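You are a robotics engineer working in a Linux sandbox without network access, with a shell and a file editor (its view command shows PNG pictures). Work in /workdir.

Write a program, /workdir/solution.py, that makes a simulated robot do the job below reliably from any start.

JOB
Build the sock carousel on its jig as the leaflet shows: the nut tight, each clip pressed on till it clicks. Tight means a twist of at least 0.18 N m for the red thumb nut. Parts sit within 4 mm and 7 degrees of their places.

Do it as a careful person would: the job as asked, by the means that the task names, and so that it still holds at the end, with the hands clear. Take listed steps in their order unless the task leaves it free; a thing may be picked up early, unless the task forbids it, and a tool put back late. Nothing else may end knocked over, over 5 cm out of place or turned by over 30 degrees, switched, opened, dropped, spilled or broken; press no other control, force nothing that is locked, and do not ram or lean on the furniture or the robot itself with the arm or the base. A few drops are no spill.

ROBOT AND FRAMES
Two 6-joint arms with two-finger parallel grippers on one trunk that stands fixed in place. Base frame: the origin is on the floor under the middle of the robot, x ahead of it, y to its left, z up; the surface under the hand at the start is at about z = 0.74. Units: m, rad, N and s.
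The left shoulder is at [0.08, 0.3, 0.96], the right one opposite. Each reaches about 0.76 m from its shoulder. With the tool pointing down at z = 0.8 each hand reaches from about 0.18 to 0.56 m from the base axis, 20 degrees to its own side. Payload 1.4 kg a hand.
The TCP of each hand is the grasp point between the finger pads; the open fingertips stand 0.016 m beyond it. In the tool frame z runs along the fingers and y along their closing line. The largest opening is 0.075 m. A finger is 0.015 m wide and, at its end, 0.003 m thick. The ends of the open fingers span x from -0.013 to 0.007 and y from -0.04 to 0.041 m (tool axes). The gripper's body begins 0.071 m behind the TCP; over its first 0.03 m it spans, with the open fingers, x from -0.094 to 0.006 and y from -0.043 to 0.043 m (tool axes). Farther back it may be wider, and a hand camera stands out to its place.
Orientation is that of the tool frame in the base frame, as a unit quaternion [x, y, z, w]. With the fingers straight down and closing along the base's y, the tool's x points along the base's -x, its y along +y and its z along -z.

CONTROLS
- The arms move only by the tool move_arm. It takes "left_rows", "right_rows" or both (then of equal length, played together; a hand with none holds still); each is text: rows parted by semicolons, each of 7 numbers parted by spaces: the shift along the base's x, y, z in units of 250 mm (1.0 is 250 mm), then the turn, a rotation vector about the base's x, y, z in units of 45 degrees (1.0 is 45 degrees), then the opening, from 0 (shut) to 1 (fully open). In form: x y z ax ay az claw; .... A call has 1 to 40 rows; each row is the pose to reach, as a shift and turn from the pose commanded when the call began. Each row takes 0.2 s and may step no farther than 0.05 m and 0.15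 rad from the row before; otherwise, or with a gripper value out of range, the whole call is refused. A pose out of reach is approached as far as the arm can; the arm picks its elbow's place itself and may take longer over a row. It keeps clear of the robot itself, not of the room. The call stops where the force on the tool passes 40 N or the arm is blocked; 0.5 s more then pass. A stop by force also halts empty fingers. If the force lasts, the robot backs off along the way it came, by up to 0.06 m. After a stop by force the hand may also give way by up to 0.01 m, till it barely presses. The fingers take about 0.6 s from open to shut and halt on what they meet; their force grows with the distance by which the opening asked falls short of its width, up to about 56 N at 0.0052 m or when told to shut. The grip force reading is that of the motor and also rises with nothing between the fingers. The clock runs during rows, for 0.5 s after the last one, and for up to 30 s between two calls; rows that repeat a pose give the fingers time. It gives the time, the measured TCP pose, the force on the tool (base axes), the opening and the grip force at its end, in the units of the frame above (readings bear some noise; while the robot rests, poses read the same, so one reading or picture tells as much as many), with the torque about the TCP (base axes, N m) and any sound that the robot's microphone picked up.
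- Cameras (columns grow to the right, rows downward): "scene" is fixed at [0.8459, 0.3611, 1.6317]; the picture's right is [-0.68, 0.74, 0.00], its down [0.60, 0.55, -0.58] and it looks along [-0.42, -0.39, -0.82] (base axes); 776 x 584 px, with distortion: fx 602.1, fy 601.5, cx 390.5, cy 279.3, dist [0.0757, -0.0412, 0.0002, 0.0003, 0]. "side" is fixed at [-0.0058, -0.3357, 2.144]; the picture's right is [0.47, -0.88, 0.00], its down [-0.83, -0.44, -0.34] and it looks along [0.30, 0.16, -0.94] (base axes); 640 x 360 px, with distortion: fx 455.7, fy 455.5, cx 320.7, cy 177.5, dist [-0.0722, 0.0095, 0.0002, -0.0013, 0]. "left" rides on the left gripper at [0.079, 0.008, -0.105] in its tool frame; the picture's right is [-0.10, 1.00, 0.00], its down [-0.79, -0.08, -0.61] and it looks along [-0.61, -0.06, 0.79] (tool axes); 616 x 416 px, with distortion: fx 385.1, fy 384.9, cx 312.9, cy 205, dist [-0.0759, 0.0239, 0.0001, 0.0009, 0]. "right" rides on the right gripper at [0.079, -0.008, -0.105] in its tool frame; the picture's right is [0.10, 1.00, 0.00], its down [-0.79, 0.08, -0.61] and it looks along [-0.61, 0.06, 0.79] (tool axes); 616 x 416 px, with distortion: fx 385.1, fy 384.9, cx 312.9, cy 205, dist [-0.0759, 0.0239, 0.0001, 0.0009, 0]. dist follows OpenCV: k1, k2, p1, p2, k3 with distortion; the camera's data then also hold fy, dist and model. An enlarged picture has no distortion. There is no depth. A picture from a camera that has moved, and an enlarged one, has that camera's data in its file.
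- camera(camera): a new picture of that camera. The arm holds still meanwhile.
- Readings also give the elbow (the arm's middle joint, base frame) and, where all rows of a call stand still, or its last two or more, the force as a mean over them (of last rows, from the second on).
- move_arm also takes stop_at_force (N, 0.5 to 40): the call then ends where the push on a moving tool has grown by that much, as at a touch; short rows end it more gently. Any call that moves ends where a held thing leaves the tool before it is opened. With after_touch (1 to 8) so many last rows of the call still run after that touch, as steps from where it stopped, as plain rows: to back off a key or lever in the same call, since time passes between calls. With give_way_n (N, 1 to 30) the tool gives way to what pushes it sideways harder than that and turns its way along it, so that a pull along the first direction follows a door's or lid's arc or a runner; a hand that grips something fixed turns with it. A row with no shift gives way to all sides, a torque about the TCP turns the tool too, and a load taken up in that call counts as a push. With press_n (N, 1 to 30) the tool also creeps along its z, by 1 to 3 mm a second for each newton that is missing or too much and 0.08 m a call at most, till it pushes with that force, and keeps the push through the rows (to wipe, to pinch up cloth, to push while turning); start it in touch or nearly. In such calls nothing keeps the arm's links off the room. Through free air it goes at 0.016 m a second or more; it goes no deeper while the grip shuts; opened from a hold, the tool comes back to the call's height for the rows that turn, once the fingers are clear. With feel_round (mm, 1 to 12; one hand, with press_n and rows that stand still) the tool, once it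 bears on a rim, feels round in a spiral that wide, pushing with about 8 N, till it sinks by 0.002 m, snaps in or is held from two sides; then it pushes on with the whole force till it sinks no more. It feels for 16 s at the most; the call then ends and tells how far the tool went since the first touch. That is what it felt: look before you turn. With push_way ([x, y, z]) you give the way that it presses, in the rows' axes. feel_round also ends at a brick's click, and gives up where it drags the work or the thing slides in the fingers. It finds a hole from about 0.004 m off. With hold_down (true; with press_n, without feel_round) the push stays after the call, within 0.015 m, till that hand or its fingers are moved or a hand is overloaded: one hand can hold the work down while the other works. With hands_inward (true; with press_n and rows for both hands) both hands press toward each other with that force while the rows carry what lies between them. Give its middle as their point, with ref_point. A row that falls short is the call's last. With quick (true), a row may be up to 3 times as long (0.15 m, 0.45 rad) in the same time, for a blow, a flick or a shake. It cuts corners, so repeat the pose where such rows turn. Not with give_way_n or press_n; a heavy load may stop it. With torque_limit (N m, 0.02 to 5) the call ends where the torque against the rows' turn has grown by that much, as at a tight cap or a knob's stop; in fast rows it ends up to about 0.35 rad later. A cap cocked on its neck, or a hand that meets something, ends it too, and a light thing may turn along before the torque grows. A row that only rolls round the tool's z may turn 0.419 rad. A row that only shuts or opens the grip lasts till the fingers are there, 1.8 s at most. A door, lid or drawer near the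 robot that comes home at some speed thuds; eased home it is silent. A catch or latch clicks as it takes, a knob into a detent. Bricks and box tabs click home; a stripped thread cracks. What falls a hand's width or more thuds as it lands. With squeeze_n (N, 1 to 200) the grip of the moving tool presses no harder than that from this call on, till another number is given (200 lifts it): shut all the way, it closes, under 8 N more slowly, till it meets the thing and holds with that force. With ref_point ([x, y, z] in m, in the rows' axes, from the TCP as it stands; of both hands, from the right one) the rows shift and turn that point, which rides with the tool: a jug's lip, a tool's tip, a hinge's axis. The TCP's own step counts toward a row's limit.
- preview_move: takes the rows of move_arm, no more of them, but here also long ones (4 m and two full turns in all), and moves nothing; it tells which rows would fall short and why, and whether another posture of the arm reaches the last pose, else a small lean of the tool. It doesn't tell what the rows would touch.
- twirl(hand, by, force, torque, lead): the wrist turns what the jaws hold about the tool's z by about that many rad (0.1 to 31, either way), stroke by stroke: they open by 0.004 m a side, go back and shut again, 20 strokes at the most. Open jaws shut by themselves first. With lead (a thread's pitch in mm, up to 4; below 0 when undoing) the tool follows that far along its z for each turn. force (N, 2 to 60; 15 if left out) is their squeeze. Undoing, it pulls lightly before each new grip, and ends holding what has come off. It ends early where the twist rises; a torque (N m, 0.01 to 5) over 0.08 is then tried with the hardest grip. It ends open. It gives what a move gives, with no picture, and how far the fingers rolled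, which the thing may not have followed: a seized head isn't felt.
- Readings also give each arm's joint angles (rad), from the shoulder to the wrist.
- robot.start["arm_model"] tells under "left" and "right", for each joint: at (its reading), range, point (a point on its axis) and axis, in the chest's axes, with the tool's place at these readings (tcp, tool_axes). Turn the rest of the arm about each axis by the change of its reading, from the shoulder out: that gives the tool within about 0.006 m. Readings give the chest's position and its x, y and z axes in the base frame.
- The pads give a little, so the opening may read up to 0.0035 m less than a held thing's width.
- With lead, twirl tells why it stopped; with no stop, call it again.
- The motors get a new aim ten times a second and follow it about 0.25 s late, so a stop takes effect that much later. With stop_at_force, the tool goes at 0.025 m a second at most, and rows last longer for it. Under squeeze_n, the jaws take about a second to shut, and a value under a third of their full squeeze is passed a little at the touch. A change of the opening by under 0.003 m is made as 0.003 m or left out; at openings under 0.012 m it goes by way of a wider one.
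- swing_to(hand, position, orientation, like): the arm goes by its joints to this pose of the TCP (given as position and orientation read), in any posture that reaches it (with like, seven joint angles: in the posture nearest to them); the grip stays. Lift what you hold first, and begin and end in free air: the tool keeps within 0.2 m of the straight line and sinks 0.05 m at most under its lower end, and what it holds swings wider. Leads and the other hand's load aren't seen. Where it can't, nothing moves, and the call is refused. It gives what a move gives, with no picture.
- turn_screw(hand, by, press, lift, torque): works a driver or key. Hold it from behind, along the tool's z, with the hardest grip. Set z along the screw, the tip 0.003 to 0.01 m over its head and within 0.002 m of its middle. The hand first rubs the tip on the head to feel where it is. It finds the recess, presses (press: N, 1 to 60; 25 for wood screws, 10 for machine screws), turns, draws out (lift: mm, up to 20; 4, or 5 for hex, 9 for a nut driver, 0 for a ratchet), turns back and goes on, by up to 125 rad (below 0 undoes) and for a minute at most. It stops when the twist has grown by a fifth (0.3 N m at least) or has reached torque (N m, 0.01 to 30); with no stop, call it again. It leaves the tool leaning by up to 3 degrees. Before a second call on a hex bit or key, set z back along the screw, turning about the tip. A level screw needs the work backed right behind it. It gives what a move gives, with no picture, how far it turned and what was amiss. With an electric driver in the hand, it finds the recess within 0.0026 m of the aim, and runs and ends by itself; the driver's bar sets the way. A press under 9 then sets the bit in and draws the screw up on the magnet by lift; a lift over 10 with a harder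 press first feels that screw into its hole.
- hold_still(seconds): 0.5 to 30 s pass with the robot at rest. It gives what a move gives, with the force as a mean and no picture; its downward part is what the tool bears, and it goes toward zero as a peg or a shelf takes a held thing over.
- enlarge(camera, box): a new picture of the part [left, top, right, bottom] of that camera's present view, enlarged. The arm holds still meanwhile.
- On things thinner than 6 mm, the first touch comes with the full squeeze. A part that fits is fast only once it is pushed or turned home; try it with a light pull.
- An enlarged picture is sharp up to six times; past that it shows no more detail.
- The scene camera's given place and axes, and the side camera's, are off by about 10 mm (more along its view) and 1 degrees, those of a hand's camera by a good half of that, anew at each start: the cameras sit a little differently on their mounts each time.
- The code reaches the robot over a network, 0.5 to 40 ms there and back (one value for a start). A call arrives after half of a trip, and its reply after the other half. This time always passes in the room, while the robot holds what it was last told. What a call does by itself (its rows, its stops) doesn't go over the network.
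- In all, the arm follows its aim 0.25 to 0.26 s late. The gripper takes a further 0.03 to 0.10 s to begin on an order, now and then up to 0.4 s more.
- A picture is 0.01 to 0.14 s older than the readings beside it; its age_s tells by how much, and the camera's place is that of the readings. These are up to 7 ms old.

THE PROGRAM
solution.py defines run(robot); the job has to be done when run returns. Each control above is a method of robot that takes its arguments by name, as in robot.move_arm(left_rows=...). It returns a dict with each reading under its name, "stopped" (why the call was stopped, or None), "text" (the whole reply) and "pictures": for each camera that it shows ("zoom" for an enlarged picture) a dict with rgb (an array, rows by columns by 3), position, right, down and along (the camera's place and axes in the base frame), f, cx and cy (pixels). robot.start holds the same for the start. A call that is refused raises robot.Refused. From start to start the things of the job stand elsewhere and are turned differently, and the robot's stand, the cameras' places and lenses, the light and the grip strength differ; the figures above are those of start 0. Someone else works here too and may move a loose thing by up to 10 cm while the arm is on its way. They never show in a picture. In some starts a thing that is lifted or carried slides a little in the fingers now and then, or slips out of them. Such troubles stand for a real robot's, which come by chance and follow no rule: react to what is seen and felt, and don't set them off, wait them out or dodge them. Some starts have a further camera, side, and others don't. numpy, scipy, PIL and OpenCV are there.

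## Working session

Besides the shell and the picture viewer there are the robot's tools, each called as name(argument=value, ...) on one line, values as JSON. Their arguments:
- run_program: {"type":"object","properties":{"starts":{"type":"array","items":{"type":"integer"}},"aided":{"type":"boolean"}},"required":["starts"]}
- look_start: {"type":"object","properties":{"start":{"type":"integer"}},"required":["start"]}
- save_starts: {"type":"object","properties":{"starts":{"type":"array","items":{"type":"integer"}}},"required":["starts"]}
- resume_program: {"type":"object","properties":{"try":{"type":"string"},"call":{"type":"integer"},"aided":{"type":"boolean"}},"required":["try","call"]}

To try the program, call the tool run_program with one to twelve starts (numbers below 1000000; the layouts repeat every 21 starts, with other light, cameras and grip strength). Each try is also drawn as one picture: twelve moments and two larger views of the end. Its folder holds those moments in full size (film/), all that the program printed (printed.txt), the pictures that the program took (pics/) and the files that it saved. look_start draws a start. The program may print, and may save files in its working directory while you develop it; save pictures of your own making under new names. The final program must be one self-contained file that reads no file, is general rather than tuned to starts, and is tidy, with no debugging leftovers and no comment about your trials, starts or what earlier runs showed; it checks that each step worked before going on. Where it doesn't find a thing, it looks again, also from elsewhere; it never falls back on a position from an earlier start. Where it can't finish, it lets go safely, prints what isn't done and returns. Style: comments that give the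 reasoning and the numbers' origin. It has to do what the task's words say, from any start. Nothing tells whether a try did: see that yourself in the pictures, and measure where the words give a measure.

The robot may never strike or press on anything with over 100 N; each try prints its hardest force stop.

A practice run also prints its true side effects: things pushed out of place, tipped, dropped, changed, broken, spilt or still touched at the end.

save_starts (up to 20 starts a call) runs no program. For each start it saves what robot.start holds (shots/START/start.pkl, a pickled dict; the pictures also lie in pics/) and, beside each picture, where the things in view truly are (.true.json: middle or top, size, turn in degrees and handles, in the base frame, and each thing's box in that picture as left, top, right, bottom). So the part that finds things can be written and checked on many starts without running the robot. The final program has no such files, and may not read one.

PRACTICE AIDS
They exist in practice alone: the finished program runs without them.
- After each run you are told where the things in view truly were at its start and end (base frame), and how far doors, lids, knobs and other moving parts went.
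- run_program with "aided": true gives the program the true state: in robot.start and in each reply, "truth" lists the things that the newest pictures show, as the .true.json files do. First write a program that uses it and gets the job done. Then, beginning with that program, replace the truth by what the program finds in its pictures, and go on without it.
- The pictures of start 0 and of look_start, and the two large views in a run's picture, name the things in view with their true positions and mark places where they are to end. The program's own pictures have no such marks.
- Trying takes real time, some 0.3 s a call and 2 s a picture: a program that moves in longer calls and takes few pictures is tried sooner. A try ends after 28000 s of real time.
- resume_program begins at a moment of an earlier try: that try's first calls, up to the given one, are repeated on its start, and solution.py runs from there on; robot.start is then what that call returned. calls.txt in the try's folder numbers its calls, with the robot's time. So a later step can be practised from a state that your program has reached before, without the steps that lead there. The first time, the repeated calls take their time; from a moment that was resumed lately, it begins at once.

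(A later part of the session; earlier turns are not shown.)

```bash
cd /workdir; cat src/40_arm.py src/45_things.py
```

```text
# ---------------------------------------------------------------- the arms and their calibration

SIDE = {"left": 1, "right": -1}
# Joint ranges, link lengths and offsets are those of robot.start["arm_model"].
LOW = np.array([-2.583, -1.536, 0.035, -1.536, 0.035, -2.059])
HIGH = np.array([3.019, 2.059, 3.054, 1.536, 3.107, 2.059])
UPRIGHT = np.array([0, 0, 1, 1, 1, 0]) * np.pi / 2
UPPER_ARM, FOREARM, FOREARM_KINK = 0.264, np.hypot(0.245, 0.06), np.arctan2(0.06, 0.245)
WRIST, TOOL_LENGTH, TOOL_OFFSET = 0.074, 0.1663, 0.044
DOWN = np.diag([-1.0, 1.0, -1.0])
# A hand's camera in its tool frame, as the pictures' data give it.
MOUNT = {"left": twist(np.array([78.75, 7.95, -105.1, -495.8, -547.0, 1602.3]) * MM),
         "right": twist(np.array([79.4, -8.1, -104.8, -534.2, -484.0, 1415.9]) * MM)}


def arm_base(hand):
    return np.array([0.06, 0.3 * SIDE[hand], 0.96])


def chain(hand, q):
    """The tool's pose, and a point on each joint's axis and that axis, at joint angles q."""
    s = SIDE[hand]
    out = np.array([np.cos(q[0]), -s * np.sin(q[0]), 0])
    side = np.array([-out[1], out[0], 0])

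    def lean(angle):
        return np.sin(angle) * out + np.cos(angle) * Z

    pitch = q[1] + q[2] + q[3]
    ahead, wrist_axis = lean(pitch), lean(pitch - np.pi / 2)
    shoulder = arm_base(hand) + 0.02 * out
    elbow = shoulder + UPPER_ARM * lean(q[1])
    knuckle = elbow + FOREARM * lean(q[1] + q[2] - FOREARM_KINK)
    wrist = knuckle + WRIST * ahead
    swing, roll = s * (q[4] - np.pi / 2), -s * q[5]
    z = np.cos(swing) * ahead + np.sin(swing) * side
    across = np.cos(swing) * side - np.sin(swing) * ahead
    x = -np.cos(roll) * wrist_axis + np.sin(roll) * across
    y = np.sin(roll) * wrist_axis + np.cos(roll) * across
    tool = pose(wrist + TOOL_LENGTH * z + TOOL_OFFSET * x, np.array([x, y, z]).T)
    return (tool, np.array([arm_base(hand), shoulder, elbow, knuckle, wrist, wrist]),
            np.array([-s * Z, side, side, side, s * wrist_axis, -s * z]))


def forward(hand, q):
    return chain(hand, q)[0]


def inverse(hand, tool):
    """The joint angles for a tool pose, or for many, elbow up; NaN where the arm is too short."""
    s = SIDE[hand]
    x, z = tool[..., :3, 0], tool[..., :3, 2]
    wrist = tool[..., :3, 3] - TOOL_LENGTH * z - TOOL_OFFSET * x - arm_base(hand)
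    azimuth = np.arctan2(wrist[..., 1], wrist[..., 0])

    def split(v):
        return (v[..., 0] * np.cos(azimuth) + v[..., 1] * np.sin(azimuth),
                v[..., 1] * np.cos(azimuth) - v[..., 0] * np.sin(azimuth), v[..., 2])

    (x_out, x_side, x_up), (z_out, z_side, z_up), (out, _, up) = split(x), split(z), split(wrist)
    pitch = np.arctan2(z_out, z_up) % (2 * np.pi)
    sin, cos = np.sin(pitch), np.cos(pitch)
    r, h = out - 0.02 - WRIST * sin, up - WRIST * cos
    d = np.hypot(r, h)
    d = np.where((d > 0.05) & (d < UPPER_ARM + FOREARM), d, np.nan)
    shoulder = np.arctan2(r, h) - np.arccos((UPPER_ARM ** 2 + d * d - FOREARM ** 2) / (2 * UPPER_ARM * d))
    elbow = np.arccos((d * d - UPPER_ARM ** 2 - FOREARM ** 2) / (2 * UPPER_ARM * FOREARM)) + FOREARM_KINK
    swing = np.arcsin(np.clip(z_side, -1, 1))
    roll = np.arctan2(np.cos(swing) * x_side - np.sin(swing) * (sin * x_out + cos * x_up), cos * x_out - sin * x_up)
    return np.stack([-s * azimuth, shoulder, elbow, pitch - shoulder - elbow, np.pi / 2 + s * swing, -s * roll], -1)


def jacobian(hand, q, point=None):
    """How a point that rides on the tool shifts, and the tool turns, for each joint."""
    tool, points, axes = chain(hand, q)
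    return np.vstack([np.cross(axes, (tool[:3, 3] if point is None else point) - points).T, axes.T])


def gravity(hand, q):
    """The joints' torques from the arm's own weight, with masses guessed from its size."""
    tool, points, axes = chain(hand, q)
    centres = np.array([points[0], *((points[1:4] + points[2:5]) / 2), points[5], apply(tool, [-0.044, 0, -0.09])])
    masses = np.triu(np.tile([0, 1.4, 1.0, 0.45, 0.4, 0.7], (6, 1)))
    lever = masses @ centres - masses.sum(axis=1)[:, None] * points
    return 9.81 * (lever[:, 0] * axes[:, 1] - lever[:, 1] * axes[:, 0])


def cross_matrix(v):
    return np.array([[0, -v[2], v[1]], [v[2], 0, -v[0]], [-v[1], v[0], 0]])


def moved_with(origin, point):
    """The nudge at point that goes with a nudge of a rigid body at origin."""
    m = np.eye(6)
    m[:3, 3:] = -cross_matrix(point - origin)
    return m


def both(rotation):
    return np.kron(np.eye(2), rotation[:3, :3])


class Calibration:
    """Where the arms, the cameras and the jig truly are, fitted to all pictures of the jig.

    An arm has three sets of unknowns: its joints' errors, the place of its base and the place
    of its camera. A joint's true angle is its reading plus five terms: an offset, a sag with the
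    load, a slack that the load takes up, a slack that trails the last motion, and a scale error."""

    JOINT_MEAN = np.array([[0, 0, 0, 0, 0, 0], [0, 0.02, 0, 0.4, 0.2, 0], [0, 0, 0, 0, 0.1, 0],
                           [-0.13, -0.02, 0, -0.02, -0.08, -0.25], [0, 0, 0, 0, 0, 0]]) * DEG
    JOINT_SPREAD = np.array([[0.5, 0.5, 0.5, 3.5, 2.5, 4], [0.01, 0.05, 0.1, 0.4, 0.4, 0.01],
                             [0.01, 0.01, 0.01, 0.1, 0.1, 0.01], [0.06, 0.03, 0.05, 0.05, 0.05, 0.15],
                             [0.2, 0.2, 0.2, 0.2, 0.2, 0.15]]) * DEG
    # What these terms leave unexplained in one posture, as joint angles.
    LEFT_OVER = np.array([0.06, 0.04, 0.04, 0.08, 0.08, 0.12]) * DEG
    SLOTS = {"left": slice(0, 42), "right": slice(42, 84), "scene": slice(84, 90), "side": slice(90, 96),
             "jig": slice(96, 102)}

    def __init__(self):
        # Measured against the level table, the arms' bases lean back by about 0.9 degrees.
        hand_mean = np.r_[self.JOINT_MEAN.ravel(), 0, 0, -5 * MM, 0, -0.9 * DEG, np.zeros(7)]
        hand_spread = np.r_[self.JOINT_SPREAD.ravel(), [20 * MM] * 3, np.array([0.12, 0.2, 0.6]) * DEG, [5 * MM] * 3, [0.6 * DEG] * 3]
        fixed_spread = [10 * MM, 10 * MM, 20 * MM] + [1 * DEG] * 3
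        self.mean = np.r_[hand_mean, hand_mean, np.zeros(18)]
        # The jig stands level on the table; its place on it is open.
        spread = np.r_[hand_spread, hand_spread, fixed_spread, fixed_spread, 0.05, 0.05, 1e-5, 1e-5, 1e-5, 1.0]
        self.prior = np.diag(spread ** -2)
        # The fingertips lie only some millimetres from their reading, though they lean by
        # degrees: in an ordinary posture, an arm's errors nearly cancel at the TCP.
        for hand, side in SIDE.items():
            usual = pose((0.4, 0.25 * side, 0.85), DOWN)
            rates, first = np.zeros((3, len(spread))), self.SLOTS[hand].start
            rates[:, first:first + 6] = jacobian(hand, inverse(hand, usual))[:3]
            rates[:, first + 30:first + 36] = moved_with(arm_base(hand), usual[:3, 3])[:3]
            self.prior += rates.T @ rates / (4 * MM) ** 2
        self.x = self.mean.copy()
        self.covariance = np.linalg.inv(self.prior)
        self.jig_guess = np.eye(4)
        self.sightings = []

    @property
    def jig(self):
        return nudge(self.jig_guess, self.x[self.SLOTS["jig"]])

    @staticmethod
    def terms(hand, q, trail):
        load = gravity(hand, q)
        return np.array([np.ones(6), load, np.tanh(load / 0.05), trail, q - UPRIGHT])

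    def error(self, hand, terms):
        return (self.x[self.SLOTS[hand]][:30].reshape(5, 6) * terms).sum(axis=0)

    def base(self, hand):
        return nudge(pose(arm_base(hand)), self.x[self.SLOTS[hand]][30:36]) @ pose(-arm_base(hand))

    def tool(self, hand, q, trail=np.zeros(6)):
        """The tool's true pose when the joints read q."""
        return self.base(hand) @ forward(hand, q + self.error(hand, self.terms(hand, q, trail)))

    def rough_joints(self, hand, tools):
        """What the joints read, but for sag and slack, when the tool truly has these poses."""
        return inverse(hand, inv(self.base(hand)) @ tools) - self.x[self.SLOTS[hand]][:6]

    def joints(self, hand, tool, trail=np.zeros(6)):
        """What the joints read when the tool truly has this pose."""
        rough = self.rough_joints(hand, tool)
        return rough + self.x[self.SLOTS[hand]][:6] - self.error(hand, self.terms(hand, rough, trail))

    def mount(self, camera):
        error = twist(self.x[self.SLOTS[camera]][-6:])
        return MOUNT[camera] @ error if camera in MOUNT else error

    def camera(self, view):
        hand = view.camera
        if hand in MOUNT:
            return self.base(hand) @ forward(hand, view.q + self.error(hand, view.terms)) @ self.mount(hand)
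        return view.given @ self.mount(hand)

    def predict(self, view, thing):
        """The pose of the jig or of the camera's own hand in the camera's frame, how it changes
        with the unknowns, and the covariance that the model leaves unexplained."""
        camera, jig = self.camera(view), self.jig
        rates, noise = np.zeros((6, len(self.x))), np.diag([0.2 * MM] * 3 + [0.05 * DEG] * 3) ** 2
        seen = inv(camera) @ jig if thing == "jig" else inv(self.mount(view.camera))
        slot = self.SLOTS[view.camera]
        rates[:, slot.stop - 6:slot.stop] = -moved_with(np.zeros(3), seen[:3, 3])
        if thing == "jig":
            rates[:, self.SLOTS["jig"]] = both(camera.T)
            if view.camera in MOUNT:
                joints = -both(camera.T) @ jacobian(view.camera, view.q, jig[:3, 3])
                rates[:, slot.start:slot.start + 30] = np.tile(joints, 5) * view.terms.ravel()
                rates[:, slot.start + 30:slot.start + 36] = -both(camera.T) @ moved_with(arm_base(view.camera), jig[:3, 3])
                noise += joints @ np.diag(self.LEFT_OVER ** 2) @ joints.T
        return seen, rates, noise

    def expect(self, view, thing):
        """That pose, and the covariance of its error."""
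        seen, rates, noise = self.predict(view, thing)
        return seen, noise + rates @ self.covariance @ rates.T

    def add(self, view, thing, seen, covariance):
        self.sightings.append((view.without_picture(), thing, seen, covariance))
        for _ in range(3 if len(self.sightings) < 20 else 1):
            info = self.prior.copy()
            pull = info @ (self.mean - self.x)
            for view, thing, seen, covariance in self.sightings:
                expected, rates, noise = self.predict(view, thing)
                miss = gap(expected, seen)
                weight = np.linalg.inv(covariance + noise)
                # A sighting that stays far from the rest is a wrong match: it counts for less.
                unsure = covariance + noise + rates @ self.covariance @ rates.T
                weight /= 1 + (miss @ np.linalg.solve(unsure, miss) / 25) ** 2
                info += rates.T @ weight @ rates
                pull += rates.T @ weight @ miss
            self.x += np.linalg.solve(info, pull)
        self.covariance = np.linalg.inv(info)


# ---------------------------------------------------------------- the things, measured from pictures (mm)

TABLE = 0.74
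JIG_TOP = TABLE + 80 * MM
SLOT_TURN = 72 * DEG
PIN_RADIUS, PIN_TOP, STUD_TOP = 21.0, 9.0, 33.0
# How far the hub can turn clockwise in the jig's key.
HUB_STOP = -3.5 * DEG

# The jig's frame: the origin in the middle of the hub's plate, x along one of its five slots.
HUB = Shape([post(30, -7.5, 0, n=40), post(3.9, 0, STUD_TOP, chamfer=1)]
            + [apply(turn(Z, k * SLOT_TURN), post(3, 0, PIN_TOP, PIN_RADIUS, n=16)) for k in range(5)]
            + [apply(turn(Z, (k + 0.5) * SLOT_TURN), prism([(14, 0), (29.8, 10.4), (29.8, -10.4)], 0, 5.6))
               for k in range(5)])
# The rim's edges are chamfered, and show 2 mm below its top.
RIM = Shape([post(128.2, -10.4, -2, n=96)], [(circle(65.9, -2, n=64), Z)])
STAND = Shape([post(100, -80, -10)])
SHELF = Shape([block(-90, 165, -437, 437, 817, 880)])

# The leaflet's frame: the origin under the middle of its lower edge, x away from the reader.
LEAFLET_LEAN = turn(Y, 30 * DEG)
LEAFLET = Shape([apply(shift(z=8 * MM) @ LEAFLET_LEAN, block(0, 3, -210, 210, 0, 305))])
BOARD_TOP = 12.0
BOARD = Shape([block(-145, 145, -64, 64, 0, BOARD_TOP)])


def fingers(opening, top=5):
    """Both fingers in the tool's frame, down to their top-th section. A section gives its z, the
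    x of the back edge, and the y of the inner face and of the outer face in front and behind."""
    sections = [(15, -4.5, 0.1, 2.8, 2.8), (2.4, -17.9, 0.4, 5, 4.5), (-12, -26.7, 0.7, 7.6, 7.7),
                (-27.2, -37.4, 1, 13.9, 14.6), (-46, -70, 1.3, 21.8, 18.4), (-56, -94, 1.5, 25.5, 22)][:top + 1]
    rings = [[(6.2, inner, z), (6.2, front, z), (back, inner, z), (back, behind, z)]
             for z, back, inner, front, behind in sections]
    return [(np.array(a + b) * MM + Y * opening / 2) * [1, side, 1] for side in (1, -1) for a, b in zip(rings, rings[1:])]


@functools.lru_cache(maxsize=None)
def hand_shape_mm(opening):
    return Shape(fingers(opening * MM) + [block(-94, 10, -65, 65, -100, -54)])


def hand_shape(opening):
    """The fingers and the gripper's front, as they stand in the way of their own camera."""
    return hand_shape_mm(round(opening / MM))


class Solid:
    """A box, or a cylinder along its z, that the robot keeps clear of. Sizes are in mm."""

    def __init__(self, place, low, high, cylinder=False):
        low, high = np.array(low) * MM, np.array(high) * MM
        self.place, self.half, self.cylinder = place @ pose((low + high) / 2), (high - low) / 2, cylinder

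    def at(self, place):
        return Solid(place @ self.place, -self.half / MM, self.half / MM, self.cylinder)

    def distance(self, points):
        p = np.abs((points - self.place[:3, 3]) @ self.place[:3, :3])
        if self.cylinder:
            a, b = np.hypot(p[..., 0], p[..., 1]) - self.half[0], p[..., 2] - self.half[2]
            return np.hypot(np.maximum(a, 0), np.maximum(b, 0)) + np.minimum(np.maximum(a, b), 0)
        a, b, c = np.moveaxis(p - self.half, -1, 0)
        outside = np.sqrt(np.maximum(a, 0) ** 2 + np.maximum(b, 0) ** 2 + np.maximum(c, 0) ** 2)
        return outside + np.minimum(np.maximum(np.maximum(a, b), c), 0)


def solid_box(x0, x1, y0, y1, z0, z1):
    return Solid(np.eye(4), (x0, y0, z0), (x1, y1, z1))


def solid_post(radius, z0, z1, x=0.0, y=0.0):
    return Solid(np.eye(4), (x - radius, y - radius, z0), (x + radius, y + radius, z1), True)


TINT = {"green": np.array([0, -1, 0]), "red": np.array([0, 1, -0.4]), "yellow": np.array([0, -0.6, 0.8]), "blue": np.array([0, -0.4, -0.9])}


class Kind:
    """A kind of part. Its origin is the lower mouth of its hole, with z up as it is fitted."""

    def __init__(self, name, colour, count, shape, solids, rests):
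        self.name, self.colour, self.count, self.shape, self.solids = name, colour, count, shape, solids
        self.low, self.high = shape.corners.min(axis=0), shape.corners.max(axis=0)
        self.middle = (self.low + self.high) / 2
        # Balls that stand for the part when it is carried: its corners, and points along its edges.
        ends = shape.corners[shape.edges]
        points = (ends[:, :1] + np.linspace(0, 1, 16)[:, None] * (ends[:, 1:] - ends[:, :1])).reshape(-1, 3)
        points = points[np.unique((points / (6 * MM)).round(), axis=0, return_index=True)[1]]
        self.balls = np.c_[points, np.zeros(len(points))]
        # Points spread through its body, where a picture has to show its colour.
        cloud = grid_of(*(np.linspace(a, b, max(5, int((b - a) / (3 * MM))) + 2)[1:-1] for a, b in zip(self.low, self.high)))
        inside = np.any([(cloud @ p[:, :3].T + p[:, 3]).max(axis=1) < -1 * MM for p in shape.planes], axis=0)
        self.body = cloud[inside][np.random.default_rng(0).permutation(inside.sum())[:60]]
        # The ways it can rest on a level top: its middle over the origin, its length along x.
        self.rests = []
        for rest in rests:
            rest = rest @ pose(-self.middle)
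            self.rests.append(shift(z=-apply(rest, shape.corners)[:, 2].min()) @ rest)
        self.length = np.eye(3)[np.argmax(self.high - self.low)]
        self.round = self.high[0] - self.low[0] == self.high[1] - self.low[1] > self.high[2]

    def stands(self, place):
        return abs(place[2, :3] @ self.length) > 0.85

    def nearest_rest(self, place):
        return min(self.rests, key=lambda rest: norm(np.abs(rest[2, :3]) - np.abs(place[2, :3])))

    def levelled(self, place):
        """The place turned about the part's middle into the nearest way of resting."""
        ups = [Z] + [rest[2, :3] * [side, side, 1] for rest in self.rests for side in (1, -1)]
        up = max(ups, key=lambda up: up @ place[2, :3])
        return place @ pose(self.middle) @ turn(unit(np.cross(up, place[2, :3])), angle_between(up, place[2, :3])) @ pose(-self.middle)


def clip_kind(colour, length, socket, hole, half_width, sections):
    body = np.array([(a * half, b * half_width, z) for a in (1, -1) for b in (1, -1) for z, half in sections]) * MM
    shape = Shape([post(socket, 0, 9.9, n=24), body], [(circle(hole, 0), -Z)], TINT[colour])
    # Lying, it rests on its socket and near the tip of its jaws.
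    return Kind(colour + " clip", colour, 5, shape,
                [solid_post(socket, 0, 10), solid_box(-sections[0][1], sections[0][1], -half_width, half_width, 10, length)],
                [turn(Y, 93 * DEG), turn(Y, 91 * DEG) @ turn(Z, 90 * DEG)])


# An arm's head, round its hole, is a little higher than its bar.
ARM_TOP, HEAD_TOP = 11.2, 12.0
INNER_PEG, OUTER_PEG, PEG_TOP = 51.4, 102.6, 20.0
ARM = Kind("arm", "green", 5,
           Shape([block(-8.5, 115.5, -6.95, 6.95, 0, ARM_TOP), post(2.5, ARM_TOP, PEG_TOP, INNER_PEG, n=16, chamfer=1),
                  post(3.5, ARM_TOP, PEG_TOP, OUTER_PEG, n=16, chamfer=1)],
                 [(circle(3.65, ARM_TOP), Z), (circle(3.65, 0), -Z), (np.array([(9.1, -6.5, ARM_TOP), (9.1, 6.5, ARM_TOP)]) * MM, Z)], TINT["green"]),
           [solid_box(-9, 115, -7, 7, 0, ARM_TOP), solid_post(2.5, ARM_TOP, 20, INNER_PEG), solid_post(3.5, ARM_TOP, 20, OUTER_PEG)],
           [np.eye(4)])
DISC = Kind("clamp disc", "white", 1, Shape([post(27.7, 0, 4, n=40), post(12.8, 4, 12, n=32)], [(circle(4.6, 12), Z), (circle(4.6, 0), -Z)]),
            [solid_post(28, 0, 4), solid_post(13, 4, 12)], [np.eye(4)])
NUT = Kind("thumb nut", "red", 1, Shape([post(7.6, 0, 6, n=24), post(14, 6, 16, n=32)], [(circle(4.2, 16), Z), (circle(4.2, 0), -Z)], TINT["red"]),
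           [solid_post(7.6, 0, 6), solid_post(14, 6, 16)], [np.eye(4)])
# A clip's x stands on its two flat faces; the sections give its z and half its thickness there.
YELLOW = clip_kind("yellow", 47, 6.5, 2.65, 5.85, [(12.9, 6.05), (39.6, 5.0), (47, 2.35)])
BLUE = clip_kind("blue", 56, 8.3, 3.7, 7.5, [(12.8, 7.7), (46.3, 6.4), (56, 3.1)])
CLIPS = [YELLOW, BLUE]
KINDS = [ARM, DISC, NUT] + CLIPS

JIG_SOLIDS = [solid_post(130, -12, 0), solid_post(117, -80, -12), solid_post(31.5, 0, 6), solid_post(24, 0, 9), solid_post(4, 0, 35)]
LEAFLET_SOLIDS = [solid_box(0, 6, -215, 215, -10, 310).at(shift(z=8 * MM) @ LEAFLET_LEAN), solid_box(0, 190, -215, 215, 0, 10),
                  solid_box(90, 190, -150, 150, 0, 160)]
BOARD_SOLIDS = [solid_box(-145, 145, -64, 64, 0, BOARD_TOP)] + [solid_post(3.5, BOARD_TOP, 21, x, y)
                                                               for x in range(-116, 117, 58) for y in (-36, 36)]
# The walls behind the table and to its right, from the jig's middle.
WALL_SOLIDS = [solid_box(570, 900, -900, 900, 0, 1500), solid_box(-300, 900, -1100, -760, 0, 1500)]
# The robot's own shelf, with 5 mm to spare since the arm refuses to come near it, and the mast on it.
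TRUNK_SOLIDS = [solid_box(-90, 170, -442, 442, 812, 885), solid_post(45, 880, 1800, -20)]
```

```bash
cd /workdir; cat src/50_find.py src/55_room.py src/60_hand.py
```

```text
# ---------------------------------------------------------------- finding the fixed things

def find_rim(view):
    """The likeliest middle of the jig in a view, and a score that is near 1 for a clear sight.

    Seen from above at its height, the jig is a wooden ring round a grey hub."""
    cell = 4 * MM
    xs, ys = np.arange(0, 1.0, cell), np.arange(-0.8, 0.8, cell)
    uv = view.project(grid_of(xs, ys, [JIG_TOP])).reshape(len(xs), len(ys), 2)
    _, red, yellow = (sample(view.tones, np.clip(uv, -9, 9999)) - view.balance()).transpose(2, 0, 1)
    # Wood is yellower than it is red; the floor's tiles are the other way round.
    wood = np.clip((yellow - 0.08) / 0.12, 0, 1) * np.clip((yellow - 0.75 * red) / 0.06, 0, 1) * (red > 0.02)
    wood = (wood * view.inside(uv)).astype(np.float32)
    radius = np.hypot(*np.mgrid[-42:43, -42:43]) * cell / MM

    def share(inner, outer):
        ring = ((radius >= inner) & (radius < outer)).astype(np.float32)
        return cv2.filter2D(wood, -1, ring / ring.sum(), borderType=cv2.BORDER_CONSTANT)

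    score = share(40, 125) * (1 - share(0, 24)) * (1 - share(133, 160))
    i, j = np.unravel_index(score.argmax(), score.shape)
    return np.array([xs[i], ys[j], JIG_TOP]), float(score[i, j])


def outline_scores(view, corners, places, blur):
    """How well a flat outline lies on a picture's edges, for each place (x, y, heading)."""
    image = cv2.GaussianBlur(view.tones, (0, 0), blur)
    dx, dy = (cv2.Sobel(image, -1, *d) * blur / 4 for d in ((1, 0), (0, 1)))
    sides = np.roll(corners, -1, axis=0) - corners
    points = (corners[:, None] + np.linspace(0.06, 0.94, 8)[:, None] * sides[:, None]).reshape(-1, 3)
    ahead = points + np.repeat(sides, 8, axis=0) * 0.01
    scores = []
    for some in np.array_split(places, len(places) // 5000 + 1):
        c, s = np.cos(some[:, 2:]), np.sin(some[:, 2:])
        uv, further = (view.project(np.stack([some[:, :1] + c * p[:, 0] - s * p[:, 1], some[:, 1:2] + s * p[:, 0] + c * p[:, 1],
                                              0 * c + p[:, 2]], -1)) for p in (points, ahead))
        tx, ty = ((further - uv) / np.linalg.norm(further - uv, axis=2, keepdims=True)).transpose(2, 0, 1)[..., None]
        gx, gy = sample(dx, np.clip(uv, -9, 9999)), sample(dy, np.clip(uv, -9, 9999))
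        fit = np.linalg.norm(gx * ty - gy * tx, axis=2) - 2 * np.linalg.norm(gx * tx + gy * ty, axis=2)
        scores.append((np.clip(fit / 0.12, 0, 1) * view.inside(uv, 3)).mean(axis=1))
    return np.concatenate(scores)


def on_table(x, y, yaw):
    return pose((x, y, TABLE), rot(Z * yaw))


def find_flat(views, shape, corners, places):
    """The pose on the table, among places, at which the outline of a big flat thing fits best."""
    scores = sum(outline_scores(v, corners + TABLE * Z, places, 2.5) for v in views)
    guess = on_table(*places[scores.argmax()])
    # Each camera's own error counts as a further shift of the thing in its view.
    targets = [(v, shape, lambda x, v=v, k=k: inv(v.pose) @ nudge(guess, np.r_[x[:2] + x[3 + 2 * k:5 + 2 * k], 0, 0, 0, x[2]]), ())
               for k, v in enumerate(views)]
    x, _, matched = fit_edges(targets, [0.01, 0.01, 0.05] + [s for v in views for s in [MM if v.camera in MOUNT else 8 * MM] * 2], (10, 6, 3))
    return nudge(guess, np.r_[x[:2], 0, 0, 0, x[2]]), max(matched)


def round_jig(jig, distances, bearings, turns):
    """Places at these distances and bearings from the jig, turned from their bearing by turns."""
    d, bearing, off = grid_of(distances, bearings, turns).T
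    return np.c_[jig[0] + d * np.cos(bearing), jig[1] + d * np.sin(bearing), bearing + off]


def find_leaflet(views, jig):
    """The leaflet stands beyond the jig and faces the robot."""
    corners = apply(shift(z=8 * MM) @ LEAFLET_LEAN, np.array([(0, -210, 0), (0, 210, 0), (0, 210, 305), (0, -210, 305)]) * MM)
    places = round_jig(jig, np.arange(0.17, 0.42, 0.008), np.arange(-70, 71, 2) * DEG, np.arange(-36, 37, 2) * DEG)
    return find_flat(views, LEAFLET, corners, places)


def find_board(views, jig):
    """The peg board lies beside the jig, with a long side toward it."""
    corners = np.array([(-145, -64, 10), (145, -64, 10), (145, 64, 10), (-145, 64, 10)]) * MM
    places = round_jig(jig, np.arange(0.2, 0.4, 0.008), np.arange(-160, -19, 1.6) * DEG, np.arange(60, 121, 3) * DEG)
    return find_flat(views, BOARD, corners, places)


# ---------------------------------------------------------------- keeping clear

def hand_balls(hand, opening):
    """Balls (x, y, z, radius) that cover a gripper and its camera, in the tool's frame."""
    return hand_balls_mm(hand, round(opening / MM))


@functools.lru_cache(maxsize=None)
def hand_balls_mm(hand, opening):
    points, opening = [], opening * MM
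    for k, piece in enumerate(fingers(opening)):
        # Close together at the fingertips, which work beside thin pegs.
        step = (3, 5, 8, 12, 12)[k % 5] * MM
        for along in np.linspace(0, 1, int((piece[0, 2] - piece[4, 2]) / step) + 2)[:-1]:
            ring = piece[:4] + along * (piece[4:] - piece[:4])
            for front, back in (ring[[0, 2]], ring[[1, 3]]):
                points += list(np.linspace(front, back, int((front[0] - back[0]) / step) + 2))
    half = opening / 2 / MM + 15
    balls = [(x, y, -62, 12) for x in (-4, -24, -44, -64, -85) for y in (-half, 0, half)]
    balls += [(x, y, -80, 11) for x in (-4, -24, -44, -64, -85) for y in (-37, -18, 0, 18, 37)]
    balls += [(-44, 0, z, 32) for z in (-105, -130)] + [(-85, 0, z, 24) for z in (-105, -125)]
    balls += [(85, 8 * SIDE[hand], -112, 19)] + [(x, 8 * SIDE[hand], -130 + x / 5, 8) for x in range(-10, 70, 13)]
    return np.vstack([np.c_[points, np.zeros(len(points))], np.array(balls) * MM])


def arm_balls(hand, q):
    """Balls that cover an arm from its elbow to its wrist, for a posture or many."""
    out = np.stack([np.cos(q[..., 0]), -SIDE[hand] * np.sin(q[..., 0]), 0 * q[..., 0]], -1)

    def lean(angle):
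        return np.sin(angle)[..., None] * out + np.cos(angle)[..., None] * Z

    pitch = q[..., 1:4].sum(axis=-1)
    elbow = arm_base(hand) + 0.02 * out + UPPER_ARM * lean(q[..., 1])
    knuckle = elbow + FOREARM * lean(q[..., 1] + q[..., 2] - FOREARM_KINK)
    wrist = knuckle + WRIST * lean(pitch)
    centres = [elbow + (knuckle - elbow) * k / 5 for k in range(6)] + [wrist, wrist + 0.04 * lean(pitch - np.pi / 2)]
    centres = np.stack(centres, -2)
    return np.concatenate([centres, np.full(centres.shape[:-1] + (1,), 0.04)], -1)


def carried(tools, balls):
    """Balls of the tool's frame in the room, for a pose or many."""
    centres = balls[..., :3] @ np.swapaxes(tools[..., :3, :3], -1, -2) + tools[..., None, :3, 3]
    return np.concatenate([centres, np.broadcast_to(balls[..., 3:], centres.shape[:-1] + (1,))], -1)


def clearance(balls, solids, enough=0.04):
    """The least distance from each cloud of balls to the solids, up to enough."""
    centres, radii = balls[..., :3], balls[..., 3]
    least = np.full(balls.shape[:-2], enough)
    low, high = (centres - radii[..., None]).min(axis=-2), (centres + radii[..., None]).max(axis=-2)
    for solid in solids:
        reach = np.abs(solid.place[:3, :3]) @ solid.half + enough
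        near = np.all((low < solid.place[:3, 3] + reach) & (high > solid.place[:3, 3] - reach), axis=-1)
        if near.any():
            least[near] = np.minimum(least[near], (solid.distance(centres[near]) - radii[near]).min(axis=-1))
    return least


def own_room(hand, q, balls):
    """The distance from balls that a hand carries to its own arm's base and upper arm."""
    shoulder, elbow = arm_base(hand), arm_balls(hand, q)[..., :1, :3]
    centres, radii, upper = balls[..., :3] - shoulder, balls[..., 3], elbow - shoulder
    along = np.clip((centres * upper).sum(axis=-1, keepdims=True) / (upper * upper).sum(axis=-1, keepdims=True), 0, 1)
    to_base = solid_post(65, -80, 60).distance(centres)
    return (np.minimum(np.linalg.norm(centres - along * upper, axis=-1) - 0.05, to_base) - radii).min(axis=-1)


TABLE_SOLID = solid_box(-2000, 2000, -2000, 2000, 0, TABLE / MM)


def strain(q):
    """How awkward postures are: near 0 for easy ones, and infinite within 3 degrees of a joint's
    end or with the elbow all but straight."""
    low = np.where(np.arange(6) == 2, FOREARM_KINK + 0.15, LOW)
    room = np.nan_to_num(np.minimum(q - low, HIGH - q))
    cost = (np.maximum(1 - room / [0.3, 0.3, 0.6, 0.25, 0.5, 0.3], 0) ** 2).sum(axis=-1)
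    return np.where(room.min(axis=-1) > 0.05, cost, np.inf)


# ---------------------------------------------------------------- moving a hand

WIDEST = 75 * MM


class Trouble(Exception):
    """A step didn't work; whoever catches this looks again and tries anew."""


class Lacking(Exception):
    """Something is missing without which the work can't go on."""


class Hand:
    """One arm. Poses that go in and out are true ones; the calibration turns them into readings."""

    def __init__(self, robot, name, calibration):
        self.robot, self.name, self.calibration = robot, name, calibration
        self.q, self.trail, self.reply = None, np.zeros(6), None
        self.held = self.grip = None
        self.heard = ""
        self.note(robot.start)
        self.opening = self.width
        self.any_view = View(robot.start["pictures"][name], name)
        self.any_view.rgb = self.any_view.tones = None

    def note(self, reply):
        self.reply = reply
        self.read = pose(reply[self.name + "_position"], Rotation.from_quat(reply[self.name + "_orientation"]).as_matrix())
        q = inverse(self.name, self.read)
        if np.isnan(q).any():
            q = np.delete(reply[self.name + "_joint angles"], 2)
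        if self.q is not None:
            # A joint that turns back takes up its slack within about 0.006 rad.
            self.trail = np.clip(self.trail + (q - self.q) / 0.003, -1, 1)
        self.q, self.width, self.heard = q, reply[self.name + "_grip_width"], self.heard + str(reply.get("heard", ""))
        self.force, self.torque = np.array(reply[self.name + "_wrist_force"]), np.array(reply[self.name + "_torque"])
        return reply

    @property
    def tool(self):
        return self.calibration.tool(self.name, self.q, self.trail)

    def frame(self, points, margin):
        """The part of the camera's picture that shows some points, with a margin in metres round them."""
        view = self.any_view
        seen = apply(inv(self.tool @ self.calibration.mount(self.name)), points)
        uv = np.clip(view.pixels(seen), 0, view.size - 1)
        half = (np.ptp(uv, axis=0) / 2 + margin * view.f / seen[:, 2].mean()) / view.size
        half = np.clip(half.max(), 0.125, 0.49) * view.size
        middle = np.clip((uv.min(axis=0) + uv.max(axis=0)) / 2, half, view.size - 1 - half)
        return [*(middle - half), *(middle + half)]

    def zoom(self, points, margin):
        return self.look(self.frame(points, margin))

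    def look(self, box=None):
        if box is None:
            view = View(self.robot.camera(camera=self.name)["pictures"][self.name], self.name)
        else:
            view = View(self.robot.enlarge(camera=self.name, box=[int(b) for b in box])["pictures"]["zoom"], self.name)
        q = inverse(self.name, view.given @ inv(MOUNT[self.name]))
        view.q = self.q if np.isnan(q).any() else q
        view.terms = Calibration.terms(self.name, view.q, self.trail)
        view.pose, view.opening = self.calibration.camera(view), self.width
        return view

    def play(self, steps, **options):
        """Plays rows; a step is a shift and a turn from the pose commanded so far."""
        claw = np.clip(self.opening / WIDEST, 0, 1)
        rows = "; ".join(" ".join(f"{v:.6f}" for v in (*(s[:3] / 0.25), *(s[3:] / (45 * DEG)), claw)) for s in steps)
        reply = self.note(self.robot.move_arm(**{self.name + "_rows": rows}, **options))
        if self.held is not None and self.width < 1 * MM:
            raise Trouble(f"the {self.held.kind.name} slipped out of the fingers")
        if "out of reach" in reply["text"]:
            raise Trouble(f"the {self.name} arm can't reach a pose")
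        return reply

    def slide(self, step, pace=0.03, rest=0, **options):
        """Moves straight by a step, pace metres to the row."""
        count = int(max(norm(step[:3]) / pace, norm(step[3:]) / 0.12)) + 1
        return self.play([step * min(k / count, 1) for k in range(1, count + rest + 1)], **options)

    def joints_for(self, tool, trail=np.zeros(6)):
        q = self.calibration.joints(self.name, tool, trail)
        if np.isnan(q).any():
            raise Trouble("a pose is out of reach")
        return q

    def step_to(self, tool):
        """The step that brings the tool truly to a pose, with the slack that the joints take up."""
        here, there = self.calibration.rough_joints(self.name, np.array([self.tool, tool]))
        return gap(self.read, forward(self.name, self.joints_for(tool, np.clip(self.trail + np.nan_to_num(there - here) / 0.0008, -1, 1))))

    def settle(self, tool, within=1 * MM, pace=0.03, tries=4):
        """Goes straight to a pose, and makes up for what the soft joints leave undone."""
        for _ in range(tries):
            miss = gap(self.tool, tool)
            if norm(miss[:3]) < within and norm(miss[3:]) < 0.5 * DEG + within / 0.2:
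                break
            if self.slide(self.step_to(tool), pace)["stopped"]:
                raise Trouble("the arm was stopped: " + str(self.reply["stopped"]))
        return gap(self.tool, tool)

    def sweep(self, postures):
        """Follows straight lines in joint angles through the postures."""
        path = np.vstack([np.linspace(a, b, int(np.abs(b - a).max() / 0.015) + 2)[1:]
                          for a, b in zip([self.q] + postures, postures)])
        poses = [forward(self.name, q) for q in path]
        while poses:
            steps, last, origin = [], np.zeros(6), self.read
            # A row may step 0.05 m and 0.15 rad; the first and last ones are shorter, to ease the arm.
            while poses and len(steps) < 39 and norm(last[3:]) < 2.5:
                ease = 0.55 if not steps or len(poses) < 8 else 1.0
                step = gap(origin, poses.pop(0))
                while poses:
                    ahead = gap(origin, poses[0])
                    if norm((ahead - last)[:3]) > 0.048 * ease or norm((ahead - last)[3:]) > 0.145 * ease:
                        break
                    step = ahead
                    poses.pop(0)
                steps.append(step)
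                last = step
            if self.play(steps)["stopped"]:
                raise Trouble("the arm was stopped: " + str(self.reply["stopped"]))

    def trace_path(self, tools, rest=0, **options):
        """Moves through true poses, one to a row, the first being about where the tool is. Whatever
        push the hand exerts there is kept up on the way."""
        rough = self.calibration.rough_joints(self.name, np.array(tools))
        trails = np.vstack([self.trail, np.clip(np.diff(rough, axis=0) / 0.003, -1, 1)])
        reads = [forward(self.name, self.joints_for(tool, trail)) for tool, trail in zip(tools, trails)]
        return self.play([gap(reads[0], read) for read in reads[1:] + reads[-1:] * rest], **options)

    def open(self, opening, **options):
        self.opening = opening
        return self.play([np.zeros(6)], **options)

    def balls(self, opening=None):
        balls = hand_balls(self.name, self.width if opening is None else opening)
        return balls if self.held is None else np.vstack([balls, carried(self.grip, self.held.kind.balls)])

    def solids(self):
        """This arm as an obstacle to the other one."""
        balls = np.vstack([arm_balls(self.name, self.q), carried(self.tool, np.array([(-10, 0, -10, 45), (-44, 0, -70, 80), (85, 0, -112, 25)]) * MM),
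                           np.c_[np.linspace(arm_base(self.name), chain(self.name, self.q)[1][2], 4), np.full(4, 0.05)]])
        return [Solid(pose(b[:3]), -np.full(3, b[3] / MM + 15), np.full(3, b[3] / MM + 15), True) for b in balls]
```

```bash
cd /workdir; cat src/70_cell.py
```

```text
# ---------------------------------------------------------------- the work place

def aimed(z, x_hint):
    """Axes with this z, and x as near to the hint as can be."""
    z = unit(np.asarray(z, float))
    x = unit(x_hint - (x_hint @ z) * z)
    return np.array([x, np.cross(z, x), z]).T


def drawn_in(q, share):
    """A posture on the way to one with the hand high and near the shoulder."""
    return q + share * (np.r_[q[0], 0.1, 1.5, 1.3, q[4:]] - q)


def raised(hand, q, height, way=Z):
    high = inverse(hand.name, pose(height * way) @ forward(hand.name, q))
    return high if np.isfinite(strain(high)) else drawn_in(q, height / 0.3)


class Part:
    def __init__(self, kind, place):
        self.kind, self.place = kind, place
        # sharp is the scale of the best picture of it so far, and score how well its edges fitted there.
        self.fitted, self.sharp, self.score = False, 0.0, 0.0

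    @property
    def middle(self):
        return apply(self.place, self.kind.middle)

    def solids(self):
        return [s.at(self.place) for s in self.kind.solids]


class Cell:
    """The robot, and what it knows of the things on the table."""

    # Drawn in and turned outward, a hand is clear of the table and of the other arm's work.
    PARKED = np.array([-0.6, -0.25, 1.75, 1.3, np.pi / 2, 0])

    def __init__(self, robot):
        self.robot, self.calibration = robot, Calibration()
        self.hands = {name: Hand(robot, name, self.calibration) for name in SIDE}
        self.leaflet = self.board = self.table = self.hub = self.last_laid = None
        self.parts, self.last_seen = [], np.array([0.4, 0, TABLE])
        self.jig_known = self.prepared = self.tight = self.checked = False
        # The angle that the nut has been turned by, and that by which the worst arm was last seen out of line.
        self.turned = self.skew = 0.0
        # The hand and the pose with which a part is being taken or fitted, and those with which that went wrong.
        self.attempt, self.shunned, self.fumbles = None, [], 0
        self.random = np.random.default_rng(0)

    @property
    def jig(self):
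        return self.calibration.jig

    def other(self, hand):
        return self.hands["left" if hand.name == "right" else "right"]

    def obstacles(self, without=()):
        solids = [TABLE_SOLID] + TRUNK_SOLIDS
        for place, pieces in ((self.jig if self.jig_known else None, JIG_SOLIDS), (self.leaflet, LEAFLET_SOLIDS), (self.board, BOARD_SOLIDS),
                              (self.table, WALL_SOLIDS)):
            solids += [s.at(place) for s in pieces if place is not None]
        held = [hand.held for hand in self.hands.values()]
        return solids + [s for part in self.parts if part not in held and part not in without for s in part.solids()]

    def room_at(self, hand, postures, balls, solids):
        """The clearance of an arm in each posture."""
        tools = np.array([self.calibration.tool(hand.name, q) for q in postures])
        postures, balls = np.array(postures), carried(tools, balls)
        return np.minimum(clearance(np.concatenate([balls, arm_balls(hand.name, postures)], axis=1), solids),
                          own_room(hand.name, postures, balls) + 10 * MM)

    def route(self, hand, goal, margin):
        """Postures to pass on the way to goal, or None. An end may have less room than the
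        margin; the way then has to gain room as it leaves that end."""
        balls, solids = hand.balls(), self.obstacles() + self.other(hand).solids()
        ends = np.minimum(self.room_at(hand, [hand.q, goal], balls, solids), margin) - 1.5 * MM

        def free(a, b):
            path = np.linspace(a, b, int(np.abs(b - a).max() / 0.04) + 3)
            need = np.minimum(ends[0] + 0.05 * np.abs(path - hand.q).max(axis=1), ends[1] + 0.05 * np.abs(path - goal).max(axis=1))
            return np.all(self.room_at(hand, path, balls, solids) >= np.minimum(need, margin))

        def arches(a, b):
            yield [b]
            for lifted, amounts in ((functools.partial(raised, hand), (0.04, 0.09, 0.15)), (drawn_in, (0.5, 1))):
                for amount in amounts:
                    first, last = lifted(a, amount), lifted(b, amount)
                    yield from ([lifted((a + b) / 2, amount), b], [first, b], [last, b], [first, last, b])
            for _ in range(10):
                between = self.random.uniform(np.minimum(a, b), np.maximum(a, b))
                yield [raised(hand, a, 0.06), drawn_in(between, self.random.random()), raised(hand, b, 0.06), b]

        def doorway(q):
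            """The roomiest of some postures that can be had straight from one in a narrow place."""
            near = [q] + [raised(hand, q, self.random.uniform(0.03, 0.09), unit(self.random.normal(size=3) + Z)) for _ in range(30)]
            return next((near[k] for k in np.argsort(-self.room_at(hand, near, balls, solids)) if free(q, near[k])), q)

        def ways():
            yield from arches(hand.q, goal)
            for _ in range(2):
                first, last = doorway(hand.q), doorway(goal)
                yield from ([first] + way + [goal] for way in arches(first, last))

        return next((way for way in ways() if all(free(a, b) for a, b in zip([hand.q] + way, way))), None)

    def travel(self, hand, goal, margin=15 * MM):
        """Takes a hand to a posture through free air; the other one makes room first."""
        other = self.other(hand)
        if goal is not self.PARKED and np.abs(other.q - self.PARKED).max() > 0.2:
            self.travel(other, self.PARKED)
        way = self.route(hand, goal, margin) or self.route(hand, goal, margin / 2) or self.route(hand, goal, 2 * MM)
        if way is None:
            raise Trouble(f"no free way for the {hand.name} arm")
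        hand.sweep(way)

    def reopen(self, hand, opening):
        """Sets an empty hand's opening, after drawing back from whatever stands between or beside its fingers."""
        if abs(opening - hand.opening) > 0.5 * MM:
            swept = np.vstack([hand.balls(width) for width in np.linspace(hand.width, opening, 4)])
            near = [hand.q] + [raised(hand, hand.q, height, way) for height in (0.02, 0.04, 0.07) for way in (-hand.tool[:3, 2], Z)]
            rooms = self.room_at(hand, near, swept, self.obstacles())
            if first := np.argmax(rooms >= min(rooms.max(), 10 * MM)):
                self.travel(hand, near[first])
            hand.open(opening)

    def fixed_views(self):
        views = []
        for name in self.robot.start["pictures"]:
            if name not in SIDE:
                view = View(self.robot.camera(camera=name)["pictures"][name], name)
                view.pose = self.calibration.camera(view)
                views.append(view)
        return views

    # ------------------------------------------------------------ finding the jig, and calibrating on it

    def blockers(self, view, without=()):
        """What may stand between a camera and a thing, in the camera's frame."""
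        back = inv(view.pose)
        things = [(part.kind.shape, back @ part.place, 1.5 * MM) for part in self.parts
                  if part not in without and view.inside(view.project(part.middle), -150)
                  and all(part is not hand.held for hand in self.hands.values())]
        if view.camera in SIDE:
            hand, own = self.hands[view.camera], inv(self.calibration.mount(view.camera))
            things.append((hand_shape(view.opening), own, 1.2 * MM))
            if hand.held is not None and hand.held not in without:
                things.append((hand.held.kind.shape, own @ hand.grip, 2 * MM))
        return things

    def sight_fingers(self, view):
        """The fingers in a hand's own picture tell where its camera sits."""
        shape = Shape(fingers(view.opening, 4))
        shape.sharp[:] = False
        seen = inv(self.calibration.mount(view.camera))
        offset, _ = Edges(view, shape, seen, spacing=3).best_shift(28)
        seen = nudge(seen, np.r_[offset / view.f * 0.12, 0, 0, 0, 0])
        x, covariance, (score,) = fit_edges([(view, shape, lambda x: nudge(seen, x), ())], [5 * MM] * 3 + [1 * DEG] * 3, (14, 9, 5, 3))
        if score > 0.45:
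            self.calibration.add(view, "hand", nudge(seen, x), covariance + np.diag([0.3 * MM] * 3 + [0.3 * DEG] * 3) ** 2)
            view.pose = self.calibration.camera(view)
        return score > 0.45

    def sight_jig(self, view):
        """Fits the jig to a view, and adds that to the calibration. Tells whether it was seen."""
        seen, unsure = self.calibration.expect(view, "jig")
        blockers = self.blockers(view)
        doubt = np.sqrt(unsure[0, 0] + unsure[1, 1]) / seen[2, 3] * view.f
        hub = HUB if not any(part.fitted for part in self.parts) else None
        if doubt > 6:
            offset, _ = Edges(view, RIM, seen, blockers).best_shift(int(min(3.5 * doubt, 130)))
            moved = np.r_[(view.pixels(seen[:3, 3]) + offset - view.centre) / view.f, 1]
            seen = pose(rotation=rot(np.cross(unit(seen[:3, 3]), unit(moved)))) @ seen
            x, _, _ = fit_edges([(view, RIM, lambda x: nudge(seen, x), blockers)], [0.01, 0.01, 0.02, 0.07, 0.07, 0.07], (24, 16, 10, 5))
            seen = nudge(seen, x)
        if hub and (doubt > 6 or np.trace(unsure[3:, 3:]) > (2 * DEG) ** 2):
            turns = np.arange(-36, 36, 3) * DEG
            scores = [Edges(view, hub, seen @ turn(Z, a), blockers, 2.5).best_shift(3)[1] for a in turns]
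            seen = seen @ turn(Z, turns[np.argmax(scores)])
        targets = [(view, shape, lambda x: nudge(seen, x), blockers) for shape in (RIM, hub) if shape]
        x, covariance, scores = fit_edges(targets, [5 * MM] * 3 + [3 * DEG] * 3, (8, 5, 3))
        if scores[0] < 0.3 or scores[-1] < 0.25:
            return False
        self.calibration.add(view, "jig", nudge(seen, x), covariance)
        view.pose = self.calibration.camera(view)
        return True

    def viewpoints(self, hand, point, distances, count):
        """Random postures from which a hand's camera has a point just above its fingertips."""
        tools = []
        for _ in range(count):
            lean = rot(np.r_[self.random.uniform(-0.8, 0.8, 2), 0])
            axes = lean @ rot(Z * self.random.uniform(-np.pi, np.pi)) @ DOWN
            camera = pose(rotation=axes) @ self.calibration.mount(hand.name)
            ray = unit(np.array([self.random.uniform(-0.2, 0.2), self.random.uniform(-0.3, -0.2), 1]))
            tools.append(pose(point - apply(camera, ray * self.random.uniform(*distances)), axes))
        postures = self.calibration.rough_joints(hand.name, np.array(tools))
        return postures[strain(postures) < 0.8]

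    def calibrate(self, hand, count=8):
        """Looks at the jig from the postures that teach most about this arm. Returns the views."""
        solids = self.obstacles()
        postures = self.viewpoints(hand, self.jig[:3, 3], (0.2, 0.42), 1500)[:150]
        room = self.room_at(hand, postures, hand_balls(hand.name, WIDEST), solids)
        views = []
        for q in postures[room > 0.035]:
            view = SimpleNamespace(camera=hand.name, q=q, terms=Calibration.terms(hand.name, q, np.zeros(6)))
            camera = self.calibration.camera(view)
            view.steep, view.distance = -unit(self.jig[:3, 3] - camera[:3, 3])[2], norm(self.jig[:3, 3] - camera[:3, 3])
            if view.steep > 0.55:
                views.append(view)
        seen, own, taken = 0, 0, []

        def worth(view):
            if seen == 0:
                return view.steep - 3 * abs(view.distance - 0.3) - 0.1 * np.abs(view.q - hand.q).max()
            _, rates, noise = self.calibration.predict(view, "jig")
            noise = noise + np.diag([1.5 * MM] * 3 + [0.6 * DEG] * 3) ** 2 * view.distance ** 2
            gain = np.linalg.slogdet(np.eye(6) + np.linalg.solve(noise, rates @ self.calibration.covariance @ rates.T))[1]
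            return gain - 0.15 * gain * np.abs(view.q - hand.q).max()

        for _ in range(2 * count):
            if seen == count or not views:
                break
            goal = views.pop(int(np.argmax([worth(v) for v in views]))).q
            self.reopen(hand, 45 * MM if own else WIDEST)
            self.travel(hand, goal, 30 * MM)
            view = hand.look()
            if own < 2:
                own += self.sight_fingers(view)
            seen += self.sight_jig(view)
            taken.append(view)
        if seen < 3:
            raise Trouble(f"the {hand.name} camera doesn't find the jig")
        return taken

    def locate_jig(self):
        """Finds the jig roughly: in the first pictures, then with the arms out of the way, then
        with the hands' cameras from several places."""
        views = [View(picture, name) for name, picture in self.robot.start["pictures"].items()]
        for hand in self.hands.values():
            self.travel(hand, self.PARKED)
        fixed = self.fixed_views()
        finds = [find_rim(view) for view in views + fixed]
        for name, azimuth in (("left", 0.4), ("right", 0.4), ("left", -0.1), ("right", -0.1), ("left", 0.8), ("right", 0.8)):
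            # The board and the floor score up to about 0.4.
            if max(score for _, score in finds) > 0.55:
                break
            self.travel(self.hands[name], np.array([azimuth, 0, 1.3, 1.3, np.pi / 2, 0]))
            finds.append(find_rim(self.hands[name].look()))
        middle, score = max(finds, key=lambda find: find[1])
        if score < 0.45:
            raise Trouble("the jig isn't to be seen")
        self.calibration.jig_guess, self.jig_known = pose(middle), True
        self.leaflet, _ = find_leaflet(fixed, middle)
```

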